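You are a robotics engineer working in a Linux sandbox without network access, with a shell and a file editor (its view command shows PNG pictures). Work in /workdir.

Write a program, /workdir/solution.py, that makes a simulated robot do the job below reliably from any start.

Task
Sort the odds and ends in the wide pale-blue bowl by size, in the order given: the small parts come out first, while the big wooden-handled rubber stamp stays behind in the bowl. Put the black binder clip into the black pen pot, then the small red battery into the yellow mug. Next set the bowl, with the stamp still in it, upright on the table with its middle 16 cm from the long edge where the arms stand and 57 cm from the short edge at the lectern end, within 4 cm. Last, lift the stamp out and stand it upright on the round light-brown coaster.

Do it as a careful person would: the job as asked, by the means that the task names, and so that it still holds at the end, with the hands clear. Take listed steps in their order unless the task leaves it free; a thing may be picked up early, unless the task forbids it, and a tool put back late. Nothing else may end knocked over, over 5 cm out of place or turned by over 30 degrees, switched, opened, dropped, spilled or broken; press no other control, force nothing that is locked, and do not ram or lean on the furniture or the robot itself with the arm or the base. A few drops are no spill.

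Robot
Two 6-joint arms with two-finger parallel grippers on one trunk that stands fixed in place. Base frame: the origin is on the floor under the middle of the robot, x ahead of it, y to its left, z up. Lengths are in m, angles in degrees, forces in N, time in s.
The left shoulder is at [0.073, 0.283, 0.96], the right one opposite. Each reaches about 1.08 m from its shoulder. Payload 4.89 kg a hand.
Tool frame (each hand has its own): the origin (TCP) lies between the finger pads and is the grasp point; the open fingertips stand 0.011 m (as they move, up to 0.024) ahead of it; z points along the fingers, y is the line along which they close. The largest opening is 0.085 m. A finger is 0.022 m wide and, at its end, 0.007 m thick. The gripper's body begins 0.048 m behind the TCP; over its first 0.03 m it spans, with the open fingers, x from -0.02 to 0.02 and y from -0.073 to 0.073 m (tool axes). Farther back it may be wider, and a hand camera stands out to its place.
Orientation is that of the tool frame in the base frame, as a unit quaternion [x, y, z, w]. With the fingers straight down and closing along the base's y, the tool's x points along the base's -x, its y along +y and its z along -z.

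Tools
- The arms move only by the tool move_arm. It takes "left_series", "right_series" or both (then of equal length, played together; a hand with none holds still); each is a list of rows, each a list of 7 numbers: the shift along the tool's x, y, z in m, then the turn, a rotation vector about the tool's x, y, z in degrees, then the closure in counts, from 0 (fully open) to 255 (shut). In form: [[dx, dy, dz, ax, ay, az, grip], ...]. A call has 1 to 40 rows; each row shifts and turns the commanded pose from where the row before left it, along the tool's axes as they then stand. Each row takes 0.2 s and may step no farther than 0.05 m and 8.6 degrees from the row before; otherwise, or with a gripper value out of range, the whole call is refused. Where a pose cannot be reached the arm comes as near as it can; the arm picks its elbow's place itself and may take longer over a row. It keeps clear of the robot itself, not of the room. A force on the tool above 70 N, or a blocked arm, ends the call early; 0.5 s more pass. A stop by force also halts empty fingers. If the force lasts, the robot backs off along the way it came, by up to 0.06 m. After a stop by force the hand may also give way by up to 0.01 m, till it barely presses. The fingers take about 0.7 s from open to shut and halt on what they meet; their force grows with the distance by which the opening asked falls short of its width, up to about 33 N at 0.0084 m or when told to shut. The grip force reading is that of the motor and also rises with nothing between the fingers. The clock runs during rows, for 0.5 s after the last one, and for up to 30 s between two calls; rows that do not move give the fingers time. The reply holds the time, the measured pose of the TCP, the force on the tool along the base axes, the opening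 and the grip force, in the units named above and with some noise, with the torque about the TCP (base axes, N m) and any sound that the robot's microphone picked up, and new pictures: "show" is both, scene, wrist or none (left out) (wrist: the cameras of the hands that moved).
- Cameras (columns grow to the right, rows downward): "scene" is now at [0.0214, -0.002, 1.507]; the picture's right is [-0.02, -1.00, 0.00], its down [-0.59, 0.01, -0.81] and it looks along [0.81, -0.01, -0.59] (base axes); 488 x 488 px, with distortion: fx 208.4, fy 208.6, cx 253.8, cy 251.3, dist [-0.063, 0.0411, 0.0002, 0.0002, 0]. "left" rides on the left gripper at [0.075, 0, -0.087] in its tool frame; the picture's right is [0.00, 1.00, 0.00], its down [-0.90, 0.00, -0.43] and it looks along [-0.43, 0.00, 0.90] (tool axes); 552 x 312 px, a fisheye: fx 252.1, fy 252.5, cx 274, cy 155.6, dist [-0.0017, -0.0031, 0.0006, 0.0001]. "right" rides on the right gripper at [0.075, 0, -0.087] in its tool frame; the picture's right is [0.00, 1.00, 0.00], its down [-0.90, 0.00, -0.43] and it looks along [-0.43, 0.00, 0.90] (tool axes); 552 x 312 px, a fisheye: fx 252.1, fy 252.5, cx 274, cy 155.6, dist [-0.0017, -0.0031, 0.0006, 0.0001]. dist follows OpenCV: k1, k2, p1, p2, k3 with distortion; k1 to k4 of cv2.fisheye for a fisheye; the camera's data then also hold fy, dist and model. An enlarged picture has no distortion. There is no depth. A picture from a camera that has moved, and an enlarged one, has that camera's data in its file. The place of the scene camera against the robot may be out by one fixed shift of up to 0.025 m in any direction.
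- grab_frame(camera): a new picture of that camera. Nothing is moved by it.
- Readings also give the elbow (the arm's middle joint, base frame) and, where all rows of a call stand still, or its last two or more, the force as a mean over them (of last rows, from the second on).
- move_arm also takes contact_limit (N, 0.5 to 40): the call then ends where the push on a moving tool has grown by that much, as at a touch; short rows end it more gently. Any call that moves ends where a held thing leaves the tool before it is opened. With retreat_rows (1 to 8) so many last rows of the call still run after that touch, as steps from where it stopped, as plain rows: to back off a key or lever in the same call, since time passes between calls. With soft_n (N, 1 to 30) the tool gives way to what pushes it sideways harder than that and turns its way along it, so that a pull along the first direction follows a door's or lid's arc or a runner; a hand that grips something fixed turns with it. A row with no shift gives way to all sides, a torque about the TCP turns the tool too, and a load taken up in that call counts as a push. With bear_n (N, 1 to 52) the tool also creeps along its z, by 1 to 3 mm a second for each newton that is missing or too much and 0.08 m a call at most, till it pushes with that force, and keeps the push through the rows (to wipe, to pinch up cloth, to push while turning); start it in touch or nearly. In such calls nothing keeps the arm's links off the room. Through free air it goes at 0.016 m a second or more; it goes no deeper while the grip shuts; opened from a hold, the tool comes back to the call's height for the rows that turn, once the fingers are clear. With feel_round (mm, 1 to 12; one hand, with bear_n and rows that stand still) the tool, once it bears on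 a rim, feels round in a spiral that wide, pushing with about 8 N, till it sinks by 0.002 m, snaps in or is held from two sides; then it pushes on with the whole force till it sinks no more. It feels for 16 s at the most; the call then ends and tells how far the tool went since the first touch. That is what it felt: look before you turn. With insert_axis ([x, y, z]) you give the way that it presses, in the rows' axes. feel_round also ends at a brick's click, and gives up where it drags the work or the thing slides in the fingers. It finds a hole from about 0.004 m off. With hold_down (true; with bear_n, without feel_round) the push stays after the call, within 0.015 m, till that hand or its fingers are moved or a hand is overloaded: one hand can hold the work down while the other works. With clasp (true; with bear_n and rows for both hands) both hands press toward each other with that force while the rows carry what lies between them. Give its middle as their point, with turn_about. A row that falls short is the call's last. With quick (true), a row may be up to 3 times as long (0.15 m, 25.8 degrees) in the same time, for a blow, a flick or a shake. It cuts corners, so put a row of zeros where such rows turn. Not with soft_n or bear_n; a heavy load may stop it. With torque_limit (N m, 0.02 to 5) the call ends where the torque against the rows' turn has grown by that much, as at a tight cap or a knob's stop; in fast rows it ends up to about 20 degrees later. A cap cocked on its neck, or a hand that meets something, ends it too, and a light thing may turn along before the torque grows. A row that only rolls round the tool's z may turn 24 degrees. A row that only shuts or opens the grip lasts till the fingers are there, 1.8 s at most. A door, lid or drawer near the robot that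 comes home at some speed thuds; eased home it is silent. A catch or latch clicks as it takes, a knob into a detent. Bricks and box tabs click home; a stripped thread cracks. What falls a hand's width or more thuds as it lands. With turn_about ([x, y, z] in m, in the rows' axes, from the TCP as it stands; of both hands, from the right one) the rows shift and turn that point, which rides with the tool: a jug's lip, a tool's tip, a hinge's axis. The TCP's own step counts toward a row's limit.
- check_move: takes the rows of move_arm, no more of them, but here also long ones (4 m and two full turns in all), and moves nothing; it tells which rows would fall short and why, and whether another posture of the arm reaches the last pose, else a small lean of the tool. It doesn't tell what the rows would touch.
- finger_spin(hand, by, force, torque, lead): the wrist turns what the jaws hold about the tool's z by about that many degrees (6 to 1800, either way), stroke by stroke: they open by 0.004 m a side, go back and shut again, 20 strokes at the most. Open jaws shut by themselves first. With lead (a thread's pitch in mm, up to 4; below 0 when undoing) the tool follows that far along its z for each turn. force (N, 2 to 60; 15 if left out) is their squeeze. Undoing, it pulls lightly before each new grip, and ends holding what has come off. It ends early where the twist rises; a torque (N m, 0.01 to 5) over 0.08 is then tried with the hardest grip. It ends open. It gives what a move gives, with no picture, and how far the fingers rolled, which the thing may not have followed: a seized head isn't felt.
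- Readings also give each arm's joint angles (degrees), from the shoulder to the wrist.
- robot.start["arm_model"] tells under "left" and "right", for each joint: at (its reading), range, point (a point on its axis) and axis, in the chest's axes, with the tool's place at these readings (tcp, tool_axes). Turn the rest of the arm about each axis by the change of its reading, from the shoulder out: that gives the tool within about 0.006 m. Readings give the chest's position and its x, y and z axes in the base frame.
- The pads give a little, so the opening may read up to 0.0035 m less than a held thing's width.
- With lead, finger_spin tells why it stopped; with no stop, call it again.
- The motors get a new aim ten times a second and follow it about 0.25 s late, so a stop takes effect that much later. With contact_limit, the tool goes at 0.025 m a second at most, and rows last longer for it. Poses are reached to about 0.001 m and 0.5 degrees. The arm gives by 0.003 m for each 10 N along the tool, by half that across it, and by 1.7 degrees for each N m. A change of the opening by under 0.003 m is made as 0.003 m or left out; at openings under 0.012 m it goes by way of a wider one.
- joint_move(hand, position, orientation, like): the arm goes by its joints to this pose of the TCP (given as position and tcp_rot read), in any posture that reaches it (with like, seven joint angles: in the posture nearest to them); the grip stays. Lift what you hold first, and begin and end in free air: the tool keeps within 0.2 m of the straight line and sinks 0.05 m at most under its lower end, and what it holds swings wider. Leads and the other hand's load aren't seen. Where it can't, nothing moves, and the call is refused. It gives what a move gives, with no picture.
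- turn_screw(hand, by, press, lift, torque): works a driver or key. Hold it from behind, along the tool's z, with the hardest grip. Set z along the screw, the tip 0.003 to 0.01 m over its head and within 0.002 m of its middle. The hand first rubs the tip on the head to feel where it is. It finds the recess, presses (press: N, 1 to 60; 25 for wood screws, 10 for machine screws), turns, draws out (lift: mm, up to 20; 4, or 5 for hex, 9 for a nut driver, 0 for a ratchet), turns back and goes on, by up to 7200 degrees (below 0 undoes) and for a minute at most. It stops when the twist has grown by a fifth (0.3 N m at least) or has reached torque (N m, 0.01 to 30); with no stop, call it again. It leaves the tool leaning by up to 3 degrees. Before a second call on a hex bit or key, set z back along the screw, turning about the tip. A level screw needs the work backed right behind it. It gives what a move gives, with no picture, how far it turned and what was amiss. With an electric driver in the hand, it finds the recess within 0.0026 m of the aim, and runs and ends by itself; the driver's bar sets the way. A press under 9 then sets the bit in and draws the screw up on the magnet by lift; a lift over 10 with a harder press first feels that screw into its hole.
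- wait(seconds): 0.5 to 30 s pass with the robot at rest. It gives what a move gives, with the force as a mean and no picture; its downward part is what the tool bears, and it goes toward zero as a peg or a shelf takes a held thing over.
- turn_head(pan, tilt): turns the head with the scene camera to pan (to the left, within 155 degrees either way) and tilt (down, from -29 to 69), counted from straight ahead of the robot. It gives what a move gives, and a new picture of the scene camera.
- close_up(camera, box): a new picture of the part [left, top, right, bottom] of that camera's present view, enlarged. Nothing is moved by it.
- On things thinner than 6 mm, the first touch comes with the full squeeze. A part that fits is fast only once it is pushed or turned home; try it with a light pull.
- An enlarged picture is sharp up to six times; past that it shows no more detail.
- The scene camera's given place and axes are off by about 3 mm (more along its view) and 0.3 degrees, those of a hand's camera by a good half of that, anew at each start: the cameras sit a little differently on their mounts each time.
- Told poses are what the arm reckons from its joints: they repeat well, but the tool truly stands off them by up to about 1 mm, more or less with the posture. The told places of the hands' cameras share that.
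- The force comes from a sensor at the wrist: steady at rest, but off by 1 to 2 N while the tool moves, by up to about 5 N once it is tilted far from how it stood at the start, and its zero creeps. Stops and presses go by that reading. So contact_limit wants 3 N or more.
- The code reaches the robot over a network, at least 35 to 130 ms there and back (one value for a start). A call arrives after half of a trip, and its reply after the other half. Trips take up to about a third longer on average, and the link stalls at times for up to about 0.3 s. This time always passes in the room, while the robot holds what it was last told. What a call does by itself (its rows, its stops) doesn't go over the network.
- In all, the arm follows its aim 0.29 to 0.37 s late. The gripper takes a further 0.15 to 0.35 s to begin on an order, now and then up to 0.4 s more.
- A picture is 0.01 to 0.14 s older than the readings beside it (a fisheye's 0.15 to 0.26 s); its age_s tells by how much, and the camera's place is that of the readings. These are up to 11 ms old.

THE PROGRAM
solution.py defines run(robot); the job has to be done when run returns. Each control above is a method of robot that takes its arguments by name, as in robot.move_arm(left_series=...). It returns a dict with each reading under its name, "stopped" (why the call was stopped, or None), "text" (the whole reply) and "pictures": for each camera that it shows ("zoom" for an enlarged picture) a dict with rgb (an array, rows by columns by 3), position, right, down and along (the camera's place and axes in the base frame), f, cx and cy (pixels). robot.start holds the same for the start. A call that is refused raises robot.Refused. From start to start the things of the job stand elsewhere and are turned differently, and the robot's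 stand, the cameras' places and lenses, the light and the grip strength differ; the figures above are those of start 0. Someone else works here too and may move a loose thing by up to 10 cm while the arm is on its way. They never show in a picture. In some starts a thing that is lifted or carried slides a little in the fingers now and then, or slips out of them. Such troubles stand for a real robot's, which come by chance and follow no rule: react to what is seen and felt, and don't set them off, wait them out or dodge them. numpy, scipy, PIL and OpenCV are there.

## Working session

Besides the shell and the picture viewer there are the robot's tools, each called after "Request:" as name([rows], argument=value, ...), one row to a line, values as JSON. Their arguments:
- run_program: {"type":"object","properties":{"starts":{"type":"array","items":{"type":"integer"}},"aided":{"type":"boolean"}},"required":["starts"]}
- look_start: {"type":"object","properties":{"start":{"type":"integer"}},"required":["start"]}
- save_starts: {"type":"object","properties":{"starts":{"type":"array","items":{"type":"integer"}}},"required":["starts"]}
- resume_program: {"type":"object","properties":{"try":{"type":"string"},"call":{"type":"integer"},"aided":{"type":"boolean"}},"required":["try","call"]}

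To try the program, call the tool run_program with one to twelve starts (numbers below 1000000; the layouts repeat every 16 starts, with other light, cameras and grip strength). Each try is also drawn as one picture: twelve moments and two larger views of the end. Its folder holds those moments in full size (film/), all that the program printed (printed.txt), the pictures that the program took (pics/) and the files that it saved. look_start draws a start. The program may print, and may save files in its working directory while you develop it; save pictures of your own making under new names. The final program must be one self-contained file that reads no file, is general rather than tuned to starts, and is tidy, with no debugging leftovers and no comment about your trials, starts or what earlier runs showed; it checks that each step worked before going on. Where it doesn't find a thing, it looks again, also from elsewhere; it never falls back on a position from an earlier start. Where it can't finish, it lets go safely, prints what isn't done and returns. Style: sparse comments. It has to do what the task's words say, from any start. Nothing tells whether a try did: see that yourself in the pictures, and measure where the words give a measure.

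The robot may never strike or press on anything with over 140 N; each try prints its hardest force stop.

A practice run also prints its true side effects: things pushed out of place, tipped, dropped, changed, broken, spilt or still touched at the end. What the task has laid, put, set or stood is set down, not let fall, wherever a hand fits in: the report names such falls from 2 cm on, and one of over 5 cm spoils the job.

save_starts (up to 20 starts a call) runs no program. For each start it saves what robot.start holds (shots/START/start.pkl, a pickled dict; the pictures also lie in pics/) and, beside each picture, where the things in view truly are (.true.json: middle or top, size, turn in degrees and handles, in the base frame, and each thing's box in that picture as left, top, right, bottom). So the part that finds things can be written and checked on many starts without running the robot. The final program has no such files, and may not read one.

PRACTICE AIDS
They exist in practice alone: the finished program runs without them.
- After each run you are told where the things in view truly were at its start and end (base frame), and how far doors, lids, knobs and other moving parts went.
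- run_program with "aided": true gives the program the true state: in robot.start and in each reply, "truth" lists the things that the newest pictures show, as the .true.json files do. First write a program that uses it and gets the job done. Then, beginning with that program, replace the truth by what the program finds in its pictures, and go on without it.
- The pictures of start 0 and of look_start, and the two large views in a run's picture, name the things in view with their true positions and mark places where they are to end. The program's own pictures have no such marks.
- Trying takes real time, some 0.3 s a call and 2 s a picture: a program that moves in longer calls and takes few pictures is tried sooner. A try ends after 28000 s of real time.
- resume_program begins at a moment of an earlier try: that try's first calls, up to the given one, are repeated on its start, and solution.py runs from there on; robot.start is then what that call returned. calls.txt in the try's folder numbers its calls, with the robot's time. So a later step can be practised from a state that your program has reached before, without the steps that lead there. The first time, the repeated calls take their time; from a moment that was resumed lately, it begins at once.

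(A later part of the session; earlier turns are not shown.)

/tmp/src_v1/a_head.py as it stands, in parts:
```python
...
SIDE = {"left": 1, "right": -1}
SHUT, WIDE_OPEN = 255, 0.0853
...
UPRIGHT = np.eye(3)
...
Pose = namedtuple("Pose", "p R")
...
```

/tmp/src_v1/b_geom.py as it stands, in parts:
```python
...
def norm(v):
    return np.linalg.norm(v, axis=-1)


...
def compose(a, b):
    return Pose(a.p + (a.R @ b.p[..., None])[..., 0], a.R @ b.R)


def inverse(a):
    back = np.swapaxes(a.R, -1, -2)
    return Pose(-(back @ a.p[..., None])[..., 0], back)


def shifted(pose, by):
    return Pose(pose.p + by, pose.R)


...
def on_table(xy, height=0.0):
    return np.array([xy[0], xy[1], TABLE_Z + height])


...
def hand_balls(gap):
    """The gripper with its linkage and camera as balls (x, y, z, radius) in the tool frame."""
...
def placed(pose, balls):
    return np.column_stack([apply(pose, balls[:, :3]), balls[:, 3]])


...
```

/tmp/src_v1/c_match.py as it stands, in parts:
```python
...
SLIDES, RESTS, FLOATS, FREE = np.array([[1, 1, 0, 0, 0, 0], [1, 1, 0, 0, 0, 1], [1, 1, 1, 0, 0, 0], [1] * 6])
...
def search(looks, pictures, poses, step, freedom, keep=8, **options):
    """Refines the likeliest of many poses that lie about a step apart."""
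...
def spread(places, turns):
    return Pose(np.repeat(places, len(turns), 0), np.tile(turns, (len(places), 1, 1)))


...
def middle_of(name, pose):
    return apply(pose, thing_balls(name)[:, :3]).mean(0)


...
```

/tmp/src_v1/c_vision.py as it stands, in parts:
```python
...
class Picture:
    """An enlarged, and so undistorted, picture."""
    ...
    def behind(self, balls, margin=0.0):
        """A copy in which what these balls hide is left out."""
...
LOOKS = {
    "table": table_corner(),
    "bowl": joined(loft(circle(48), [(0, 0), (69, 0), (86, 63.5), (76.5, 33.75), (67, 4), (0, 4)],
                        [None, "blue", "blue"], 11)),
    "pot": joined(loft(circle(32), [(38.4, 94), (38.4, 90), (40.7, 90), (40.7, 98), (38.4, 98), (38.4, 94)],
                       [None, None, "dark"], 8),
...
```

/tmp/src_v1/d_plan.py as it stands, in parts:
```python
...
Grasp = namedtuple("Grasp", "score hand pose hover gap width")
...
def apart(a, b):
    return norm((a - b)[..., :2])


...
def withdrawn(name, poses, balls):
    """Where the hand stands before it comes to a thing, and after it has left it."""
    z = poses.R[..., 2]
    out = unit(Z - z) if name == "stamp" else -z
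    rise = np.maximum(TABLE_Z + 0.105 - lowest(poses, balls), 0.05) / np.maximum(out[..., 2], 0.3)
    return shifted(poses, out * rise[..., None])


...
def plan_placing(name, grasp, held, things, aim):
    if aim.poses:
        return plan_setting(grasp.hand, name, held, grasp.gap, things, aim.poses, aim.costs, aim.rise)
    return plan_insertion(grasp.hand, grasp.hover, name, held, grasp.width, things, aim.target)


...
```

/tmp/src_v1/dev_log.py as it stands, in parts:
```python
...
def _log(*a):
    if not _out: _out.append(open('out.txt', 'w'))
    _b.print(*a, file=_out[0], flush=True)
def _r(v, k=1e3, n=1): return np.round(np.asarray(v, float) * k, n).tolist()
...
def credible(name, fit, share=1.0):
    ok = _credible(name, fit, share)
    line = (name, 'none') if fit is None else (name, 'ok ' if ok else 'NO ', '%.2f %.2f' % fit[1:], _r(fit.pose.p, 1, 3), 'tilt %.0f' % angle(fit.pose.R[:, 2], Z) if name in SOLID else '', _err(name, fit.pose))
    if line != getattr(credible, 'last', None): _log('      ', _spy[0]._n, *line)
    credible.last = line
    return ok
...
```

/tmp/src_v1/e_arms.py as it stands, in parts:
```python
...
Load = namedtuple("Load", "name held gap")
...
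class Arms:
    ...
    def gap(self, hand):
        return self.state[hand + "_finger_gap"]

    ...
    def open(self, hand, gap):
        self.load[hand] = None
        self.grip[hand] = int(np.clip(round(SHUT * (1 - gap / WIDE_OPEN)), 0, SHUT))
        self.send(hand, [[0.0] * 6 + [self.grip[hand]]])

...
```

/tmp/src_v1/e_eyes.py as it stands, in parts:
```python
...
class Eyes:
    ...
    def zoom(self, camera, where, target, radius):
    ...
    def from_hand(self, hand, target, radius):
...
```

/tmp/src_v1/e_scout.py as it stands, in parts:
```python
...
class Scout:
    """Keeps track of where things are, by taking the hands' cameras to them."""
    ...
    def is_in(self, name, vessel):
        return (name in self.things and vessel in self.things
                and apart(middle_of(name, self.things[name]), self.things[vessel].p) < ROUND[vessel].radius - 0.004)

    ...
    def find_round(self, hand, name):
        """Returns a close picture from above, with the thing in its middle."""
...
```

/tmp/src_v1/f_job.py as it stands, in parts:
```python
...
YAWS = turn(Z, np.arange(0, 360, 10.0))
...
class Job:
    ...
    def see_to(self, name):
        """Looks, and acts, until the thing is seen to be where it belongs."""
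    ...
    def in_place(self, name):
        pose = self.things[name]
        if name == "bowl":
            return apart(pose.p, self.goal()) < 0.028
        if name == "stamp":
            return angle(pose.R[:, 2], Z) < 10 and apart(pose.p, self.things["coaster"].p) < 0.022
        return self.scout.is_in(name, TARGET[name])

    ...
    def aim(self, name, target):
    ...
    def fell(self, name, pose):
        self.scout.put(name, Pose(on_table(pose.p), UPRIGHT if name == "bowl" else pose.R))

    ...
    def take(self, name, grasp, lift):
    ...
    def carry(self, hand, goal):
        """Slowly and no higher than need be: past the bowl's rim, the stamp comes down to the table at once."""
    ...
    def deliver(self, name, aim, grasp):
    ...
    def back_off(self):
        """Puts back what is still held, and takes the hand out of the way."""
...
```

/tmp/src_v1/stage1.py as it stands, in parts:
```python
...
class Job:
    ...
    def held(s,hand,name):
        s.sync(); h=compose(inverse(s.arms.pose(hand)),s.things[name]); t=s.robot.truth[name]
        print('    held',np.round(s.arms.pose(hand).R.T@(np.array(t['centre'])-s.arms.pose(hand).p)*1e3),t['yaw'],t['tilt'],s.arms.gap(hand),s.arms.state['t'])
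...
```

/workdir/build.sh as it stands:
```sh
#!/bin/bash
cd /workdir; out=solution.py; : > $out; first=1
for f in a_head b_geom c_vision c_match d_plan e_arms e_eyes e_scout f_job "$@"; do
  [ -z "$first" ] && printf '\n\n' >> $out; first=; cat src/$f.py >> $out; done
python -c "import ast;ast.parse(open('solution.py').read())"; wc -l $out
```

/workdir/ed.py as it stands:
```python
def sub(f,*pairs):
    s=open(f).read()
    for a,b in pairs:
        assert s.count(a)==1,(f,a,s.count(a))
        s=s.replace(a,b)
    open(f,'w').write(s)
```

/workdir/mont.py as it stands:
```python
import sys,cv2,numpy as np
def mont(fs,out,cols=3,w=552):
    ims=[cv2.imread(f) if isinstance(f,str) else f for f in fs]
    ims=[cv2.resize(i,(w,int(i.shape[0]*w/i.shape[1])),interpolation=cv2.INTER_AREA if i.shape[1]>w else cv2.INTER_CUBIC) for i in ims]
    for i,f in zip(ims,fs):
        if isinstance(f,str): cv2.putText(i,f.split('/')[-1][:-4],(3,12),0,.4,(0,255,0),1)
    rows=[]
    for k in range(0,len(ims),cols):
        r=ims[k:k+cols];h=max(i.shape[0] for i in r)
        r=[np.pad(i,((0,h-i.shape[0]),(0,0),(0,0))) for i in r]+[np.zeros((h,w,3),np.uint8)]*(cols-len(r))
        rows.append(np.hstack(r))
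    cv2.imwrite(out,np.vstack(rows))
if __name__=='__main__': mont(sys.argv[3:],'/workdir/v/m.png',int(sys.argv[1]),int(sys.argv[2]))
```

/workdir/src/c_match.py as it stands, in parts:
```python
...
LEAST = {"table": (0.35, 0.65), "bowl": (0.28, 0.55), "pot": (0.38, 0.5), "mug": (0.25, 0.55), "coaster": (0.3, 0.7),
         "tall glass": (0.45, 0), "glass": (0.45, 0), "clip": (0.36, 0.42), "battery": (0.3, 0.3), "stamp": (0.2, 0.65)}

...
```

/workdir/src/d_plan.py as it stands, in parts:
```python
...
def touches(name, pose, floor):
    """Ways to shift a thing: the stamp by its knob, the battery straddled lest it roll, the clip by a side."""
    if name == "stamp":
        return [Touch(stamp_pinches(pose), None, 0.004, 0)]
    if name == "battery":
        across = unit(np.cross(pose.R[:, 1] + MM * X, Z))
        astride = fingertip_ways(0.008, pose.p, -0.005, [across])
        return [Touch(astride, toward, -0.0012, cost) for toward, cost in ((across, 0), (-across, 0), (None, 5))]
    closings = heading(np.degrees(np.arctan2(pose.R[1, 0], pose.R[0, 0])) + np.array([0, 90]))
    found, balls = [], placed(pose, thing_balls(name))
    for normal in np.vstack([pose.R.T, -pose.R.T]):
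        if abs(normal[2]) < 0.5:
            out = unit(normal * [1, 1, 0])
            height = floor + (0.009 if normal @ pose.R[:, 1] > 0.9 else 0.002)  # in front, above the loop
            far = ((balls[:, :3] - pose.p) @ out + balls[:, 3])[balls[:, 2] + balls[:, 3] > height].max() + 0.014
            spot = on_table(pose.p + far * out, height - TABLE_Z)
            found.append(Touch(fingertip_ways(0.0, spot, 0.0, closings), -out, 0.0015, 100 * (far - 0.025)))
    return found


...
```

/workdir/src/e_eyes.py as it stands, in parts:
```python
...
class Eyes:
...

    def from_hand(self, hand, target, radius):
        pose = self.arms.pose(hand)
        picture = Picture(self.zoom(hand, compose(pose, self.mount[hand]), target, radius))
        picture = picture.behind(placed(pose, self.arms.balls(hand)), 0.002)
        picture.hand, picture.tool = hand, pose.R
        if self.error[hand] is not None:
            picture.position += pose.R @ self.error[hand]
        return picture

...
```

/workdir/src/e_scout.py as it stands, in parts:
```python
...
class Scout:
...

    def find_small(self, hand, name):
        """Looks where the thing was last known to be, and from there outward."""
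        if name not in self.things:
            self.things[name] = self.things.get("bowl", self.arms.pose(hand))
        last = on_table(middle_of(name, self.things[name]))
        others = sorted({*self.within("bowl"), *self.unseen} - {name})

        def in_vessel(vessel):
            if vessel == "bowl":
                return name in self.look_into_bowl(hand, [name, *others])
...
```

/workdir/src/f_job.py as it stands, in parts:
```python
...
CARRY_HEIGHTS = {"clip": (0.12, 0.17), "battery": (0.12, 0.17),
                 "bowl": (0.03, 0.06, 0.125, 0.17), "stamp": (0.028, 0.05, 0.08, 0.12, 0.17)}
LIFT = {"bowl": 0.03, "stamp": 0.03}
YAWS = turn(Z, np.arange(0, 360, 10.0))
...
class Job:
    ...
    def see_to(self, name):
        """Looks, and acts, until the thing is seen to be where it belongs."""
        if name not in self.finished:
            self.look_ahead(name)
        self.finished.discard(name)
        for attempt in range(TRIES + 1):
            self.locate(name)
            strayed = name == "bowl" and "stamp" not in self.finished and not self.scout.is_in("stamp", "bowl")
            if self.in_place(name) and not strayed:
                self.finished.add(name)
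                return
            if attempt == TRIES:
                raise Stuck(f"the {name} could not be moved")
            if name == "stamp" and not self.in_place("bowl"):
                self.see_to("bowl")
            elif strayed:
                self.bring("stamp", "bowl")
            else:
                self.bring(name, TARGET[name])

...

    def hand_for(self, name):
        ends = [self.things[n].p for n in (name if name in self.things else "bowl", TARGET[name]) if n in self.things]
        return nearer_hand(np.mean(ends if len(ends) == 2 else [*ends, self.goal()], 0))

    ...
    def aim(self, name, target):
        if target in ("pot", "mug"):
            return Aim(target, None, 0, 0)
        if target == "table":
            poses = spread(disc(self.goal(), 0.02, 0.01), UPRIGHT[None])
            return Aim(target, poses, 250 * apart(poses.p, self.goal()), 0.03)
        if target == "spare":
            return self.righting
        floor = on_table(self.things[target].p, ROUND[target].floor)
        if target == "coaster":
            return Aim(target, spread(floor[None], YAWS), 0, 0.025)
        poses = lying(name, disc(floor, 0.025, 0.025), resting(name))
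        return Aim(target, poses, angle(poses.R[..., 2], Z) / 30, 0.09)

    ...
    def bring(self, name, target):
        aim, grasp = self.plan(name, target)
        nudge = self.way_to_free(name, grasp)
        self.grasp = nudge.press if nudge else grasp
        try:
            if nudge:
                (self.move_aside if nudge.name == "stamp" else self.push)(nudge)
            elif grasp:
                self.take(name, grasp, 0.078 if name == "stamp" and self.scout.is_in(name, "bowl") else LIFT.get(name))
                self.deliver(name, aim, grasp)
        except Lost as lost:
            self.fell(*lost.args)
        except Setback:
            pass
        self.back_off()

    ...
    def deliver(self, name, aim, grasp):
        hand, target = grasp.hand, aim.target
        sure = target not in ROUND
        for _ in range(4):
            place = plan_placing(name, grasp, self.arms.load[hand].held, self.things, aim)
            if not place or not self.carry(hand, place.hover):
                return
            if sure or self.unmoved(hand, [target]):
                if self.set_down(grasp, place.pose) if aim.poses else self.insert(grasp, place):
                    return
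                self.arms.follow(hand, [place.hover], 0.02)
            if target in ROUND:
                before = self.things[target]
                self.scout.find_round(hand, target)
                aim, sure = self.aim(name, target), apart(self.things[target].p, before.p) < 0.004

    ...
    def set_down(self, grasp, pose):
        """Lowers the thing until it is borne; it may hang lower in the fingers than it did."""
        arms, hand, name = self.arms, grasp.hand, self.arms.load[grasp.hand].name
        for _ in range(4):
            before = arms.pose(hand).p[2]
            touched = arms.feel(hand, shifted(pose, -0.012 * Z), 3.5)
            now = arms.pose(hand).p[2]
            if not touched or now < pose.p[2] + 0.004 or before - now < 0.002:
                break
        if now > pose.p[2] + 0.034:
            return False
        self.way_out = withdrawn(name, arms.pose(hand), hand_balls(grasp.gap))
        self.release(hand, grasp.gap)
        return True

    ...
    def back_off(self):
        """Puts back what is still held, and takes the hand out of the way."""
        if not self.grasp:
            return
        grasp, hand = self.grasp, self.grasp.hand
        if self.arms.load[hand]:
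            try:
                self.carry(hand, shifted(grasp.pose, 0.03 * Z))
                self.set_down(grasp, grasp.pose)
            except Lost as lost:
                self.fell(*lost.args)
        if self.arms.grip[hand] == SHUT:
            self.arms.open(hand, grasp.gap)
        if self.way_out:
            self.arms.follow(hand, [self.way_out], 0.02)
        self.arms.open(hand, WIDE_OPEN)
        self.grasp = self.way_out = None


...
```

View /workdir/v/m.png

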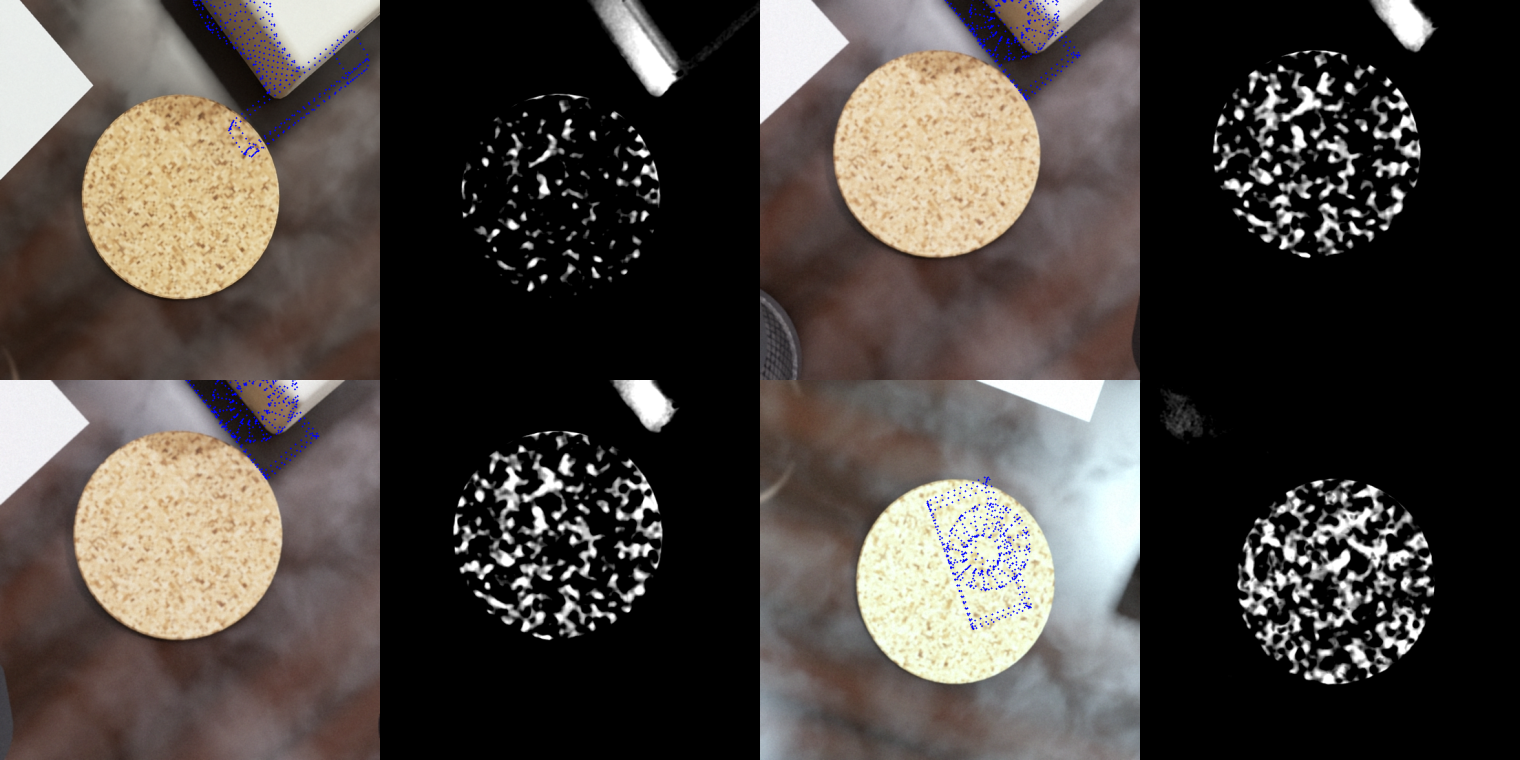

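```bash
cd /workdir; cat ed.py; cat > /tmp/e1.py <<'E'
from ed import sub
sub('c_match', '"stamp": (0.2, 0.65)}', '"stamp": (0.2, 0.57)}')
sub('e_eyes', '''    def from_hand(self, hand, target, radius):
        pose = self.arms.pose(hand)
        picture = Picture(self.zoom(hand, compose(pose, self.mount[hand]), target, radius))
        picture = picture.behind(placed(pose, self.arms.balls(hand)), 0.002)
''', '''    def from_hand(self, hand, target, radius, of_load=False):
        pose, balls = self.arms.pose(hand), hand_balls(self.arms.gap(hand)) if of_load else self.arms.balls(hand)
        picture = Picture(self.zoom(hand, compose(pose, self.mount[hand]), target, radius))
        picture = picture.behind(placed(pose, balls), 0.002)
''')
sub('e_scout', '''    def find_small(self, hand, name):
''', '''    def look_at_load(self, hand):
        """Measures how far the held thing has slid down, which the fingers' opening does not tell."""
        load, here = self.arms.load[hand], self.arms.pose(hand)
        was = compose(here, load.held)
        picture = self.eyes.from_hand(hand, middle_of(load.name, was), 0.09, of_load=True)
        poses = spread(was.p - np.arange(0, 0.04, 0.003)[:, None] * Z, was.R[None])
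        fit = search(LOOKS[load.name], [picture], poses, 0.004, FLOATS, 4,
                     possible=lambda tried: apart(tried.p, was.p) < 0.008)
        sag = was.p[2] - fit.pose.p[2]
        if credible(load.name, fit, 0.75) and sag > 0.005:
            self.arms.load[hand] = load._replace(held=compose(inverse(here), shifted(was, -sag * Z)))

    def find_small(self, hand, name):
''')
sub('f_job', '"stamp": (0.028, 0.05, 0.08, 0.12, 0.17)}\nLIFT = {"bowl": 0.03, "stamp": 0.03}', '"stamp": (0.04, 0.06, 0.095, 0.13, 0.17)}\nLIFT = {"bowl": 0.03, "stamp": 0.04}')
sub('f_job', 'if name == "stamp" and not self.in_place("bowl"):', 'if name == "stamp" and not self.bowl_stayed():')
sub('f_job', '''    def hand_for(self, name):
''', '''    def bowl_stayed(self):
        if not self.scout.is_in("stamp", "bowl"):
            self.scout.find_round(self.hand_for("bowl"), "bowl")
        return self.in_place("bowl")

    def hand_for(self, name):
''')
sub('f_job', 'spread(floor[None], YAWS), 0, 0.025)', 'spread(floor[None], YAWS), 0, 0.034)')
sub('f_job', 'self.take(name, grasp, 0.078 if', 'self.take(name, grasp, 0.091 if')
sub('f_job', '''        for _ in range(4):
            place = plan_placing(name, grasp, self.arms.load[hand].held, self.things, aim)
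''', '''        if name == "stamp":
            self.scout.look_at_load(hand)
        for _ in range(4):
            place = plan_placing(name, grasp, self.arms.load[hand].held, self.things, aim)
''')
sub('f_job', 'shifted(pose, -0.012 * Z), 3.5)', 'shifted(pose, -0.025 * Z), 3.5)')
sub('f_job', 'self.carry(hand, shifted(grasp.pose, 0.03 * Z))', 'self.carry(hand, shifted(grasp.pose, 0.04 * Z))')
open('src/dev_log.py','a').write('''
_lal = Scout.look_at_load
def _lal2(self, hand):
    a = self.arms.load[hand].held; _lal(self, hand); _log('    -> sag', _r(norm(a.p - self.arms.load[hand].held.p)))
Scout.look_at_load = _lal2
''')
E
PYTHONPATH=. python /tmp/e1.py && ./build.sh dev_log && cat src/dev_fault.py; grep -n "table\b" runs/028_start118/out.txt | head; grep -n "stamp ok" runs/028_start118/out.txt | tail -5; grep calibrated runs/028_start118/out.txt
```

```text
def sub(f,*pairs):
    s=open(f).read()
    for a,b in pairs:
        assert s.count(a)==1,(f,a,s.count(a))
        s=s.replace(a,b)
    open(f,'w').write(s)
2:  6.6 #2 find_table 
3:       4 table ok  0.83 0.90 [0.579, 0.835, 0.75]  rel top [-361.1, 1027.0] yaw -0.1
4:       6 table ok  0.83 0.89 [0.579, 0.835, 0.75]  rel top [-361.1, 1027.2] yaw -0.1
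89:    -> choose bowl table left score 7.0/11.0 at [0.809, -0.018, 0.801] z [0.13, 0.23, -0.96] w 0.005 cpu 0.1
88:       61 stamp ok  0.42 0.94 [0.879, 0.047, 0.754] tilt 0 err [-1.8, 1.6, 0.5]
109:       76 stamp ok  0.38 0.94 [0.772, 0.257, 0.754] tilt 0 err [-1.9, 1.3, 0.5]
117:       82 stamp ok  0.42 0.96 [0.773, 0.258, 0.754] tilt 0 err [-1.0, 1.7, 0.5]
121:       85 stamp ok  0.49 0.78 [0.772, 0.257, 0.754] tilt 0 err [-1.8, 0.7, 0.5]
136:       102 stamp ok  0.38 0.96 [1.019, 0.106, 0.756] tilt 0 err [-1.4, 0.3, 0.5]
    calibrated left [0.1, -0.9, -0.7]
    calibrated right [3.2, -2.6, -0.7]Traceback (most recent call last):
  File "/tmp/e1.py", line 2, in <module>
    sub('c_match', '"stamp": (0.2, 0.65)}', '"stamp": (0.2, 0.57)}')
    ~~~^^^^^^^^^^^^^^^^^^^^^^^^^^^^^^^^^^^^^^^^^^^^^^^^^^^^^^^^^^^^^
  File "/workdir/ed.py", line 2, in sub
    s=open(f).read()
      ~~~~^^^
FileNotFoundError: [Errno 2] No such file or directory: 'c_match'
```

```bash
cd /workdir; sed -i '1c import ed\ndef sub(f,a,b): ed.sub("src/%s.py"%f,(a,b))' /tmp/e1.py && PYTHONPATH=. python /tmp/e1.py && cat > src/dev_resume.py <<'E'
_init3 = Job.__init__
def _init4(self, robot):
    robot.start = dict(robot.start, pictures={h: robot.grab_frame(camera=h)['pictures'][h] for h in SIDE})
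    _init3(self, robot)
Job.__init__ = _init4
def _work(self):
    s, arms = self.scout, self.arms
    s.table = Pose(on_table((0.579, 0.835)), UPRIGHT); s.unseen = set(); self.spare = on_table((0.85, 0.05))
    for n, xy in dict(bowl=(0.744, 0.261), pot=(0.92, 0.419), mug=(0.634, -0.315), coaster=(1.021, 0.105), glass=(0.71, 0.48)).items():
        self.things[n] = Pose(on_table(xy), UPRIGHT)
    self.things['stamp'] = Pose(on_table((0.775, 0.256), 0.004), UPRIGHT)
    self.finished |= {'clip', 'battery', 'bowl'}
    at = shifted(arms.pose('left'), -0.078 * Z)
    self.grasp = grasp = Grasp(5, 'left', at, withdrawn('stamp', at, hand_balls(0.05)), 0.05, 0.03)
    arms.grip['left'] = SHUT; arms.load['left'] = Load('stamp', compose(inverse(at), self.things['stamp']), arms.gap('left'))
    try: self.deliver('stamp', self.aim('stamp', 'coaster'), grasp)
    except Lost as lost: self.fell(*lost.args)
    self.back_off(); self.finished.add('stamp')
    self.see_to('stamp'); self.see_to('bowl')
Job.work = _work
E
./build.sh dev_log dev_resume
```

```text
1816 solution.py
```

Request:
resume_program(try="runs/027_start118", call=100, aided=true)

```text
start 118: the program ran to its end; ended at 274 s after 19 calls; force stops 0; side effects: none; picture: runs/030_start118/film.png
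truly, at the start (base frame, m): binder clip middle [0.85, 0.088, 0.762], turned -1.0 degrees; pen pot middle [0.92, 0.419, 0.799], turned 22.0 degrees; rechargeable cell middle [0.841, 0.034, 0.761], turned 0.0 degrees; mug middle [0.634, -0.315, 0.797], turned -11.0 degrees; rinsing bowl middle [0.85, 0.05, 0.783], turned 0.0 degrees; meeting table top [0.94, -0.192, 0.75], turned 0.0 degrees; rubber stamp middle [0.881, 0.045, 0.792], turned 0.0 degrees; coaster middle [1.021, 0.105, 0.753], turned -41.0 degrees; water glass middle [0.71, 0.48, 0.81], turned 0.0 degrees
truly, at the end (base frame, m): binder clip middle [0.914, 0.419, 0.762], turned 57.0 degrees; pen pot middle [0.92, 0.419, 0.799], turned 22.0 degrees; mug middle [0.634, -0.315, 0.797], turned -11.0 degrees; rinsing bowl middle [0.744, 0.261, 0.783], turned -4.0 degrees; meeting table top [0.94, -0.192, 0.75], turned 0.0 degrees; rubber stamp middle [1.024, 0.105, 0.794], turned 30.0 degrees; coaster middle [1.02, 0.105, 0.753], turned -42.0 degrees; water glass middle [0.71, 0.48, 0.81], turned 0.0 degrees
truly, parts that move: speech length dial turns from 0 (shut) to 180 (open) degrees: 0 at the start, 0 to 0 on the way, 0 at the end; start and stop key slides from 0 (shut) to 2 (open) mm: -0 at the start, -0 to -0 on the way, -0 at the end; reset key slides from 0 (shut) to 2 (open) mm: -0 at the start, -0 to -0 on the way, -0 at the end
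All done.
```

```bash
cd /workdir; cat runs/030_start118/out.txt | cut -c1-170; python mont.py 4 380 $(ls runs/030_start118/pics/*_zoom.png | head -8)
```

```text
238.8 #2 deliver stamp
       3 stamp ok  0.34 0.70 [0.778, 0.253, 0.803] tilt 0 err [2.3, -2.3, -2.2]
    -> sag 28.7
   ~ truth stamp [0.776, 0.255, 0.844] -> [0.871, 0.189, 0.827] -1.0 6 call 4
   ~ truth stamp [0.871, 0.189, 0.827] -> [1.021, 0.106, 0.827] 29.0 6 call 5
245.7 #5 unmoved left
245.7 #6 set_down 
   ~ truth stamp [1.021, 0.106, 0.827] -> [1.021, 0.105, 0.797] 29.0 4 call 7
   ~ stopped 7 stopped in row 4 (left hand): the force on the tool changed by as much as was asked; the commanded pose now li
   ~ truth stamp [1.021, 0.105, 0.797] -> [1.024, 0.105, 0.794] 30.0 0 call 8
249.6 #8 back_off 
253.1 #10 find_round left coaster
       12 coaster ok  0.91 0.98 [1.019, 0.105, 0.75]  err [-1.2, -0.1]
259.1 #12 look_at left stamp
       16 stamp ok  0.39 0.96 [1.022, 0.106, 0.756] tilt 0 err [-1.8, 0.6, 0.5]
264.6 #16 find_round left bowl
       18 bowl ok  0.61 1.00 [0.741, 0.262, 0.75]  err [-2.8, 1.0]
end t 273.7 calls 19 cpu 3
```

View /workdir/v/m.png

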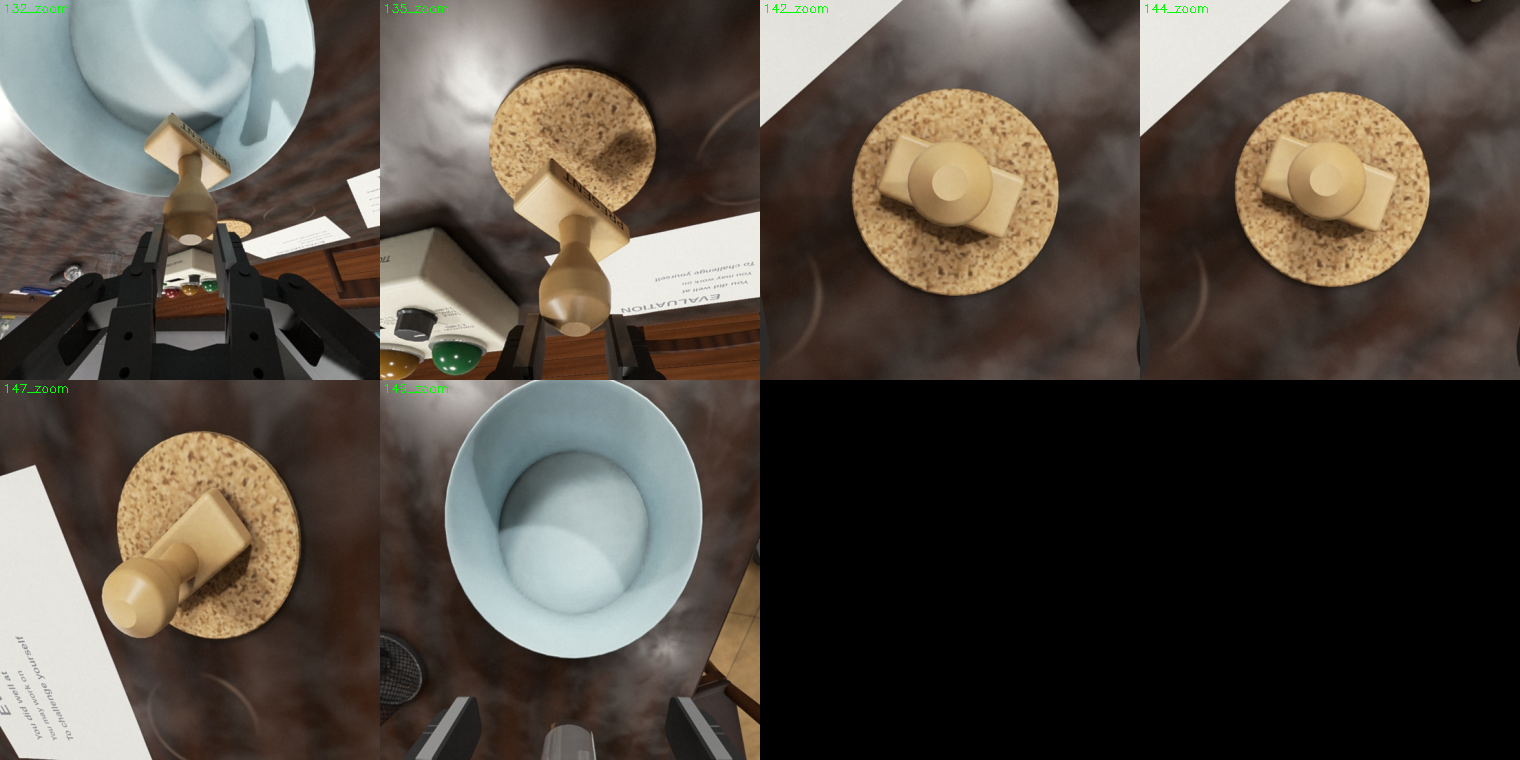

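```bash
cd /workdir; ./build.sh dev_log
```

```text
1794 solution.py
```

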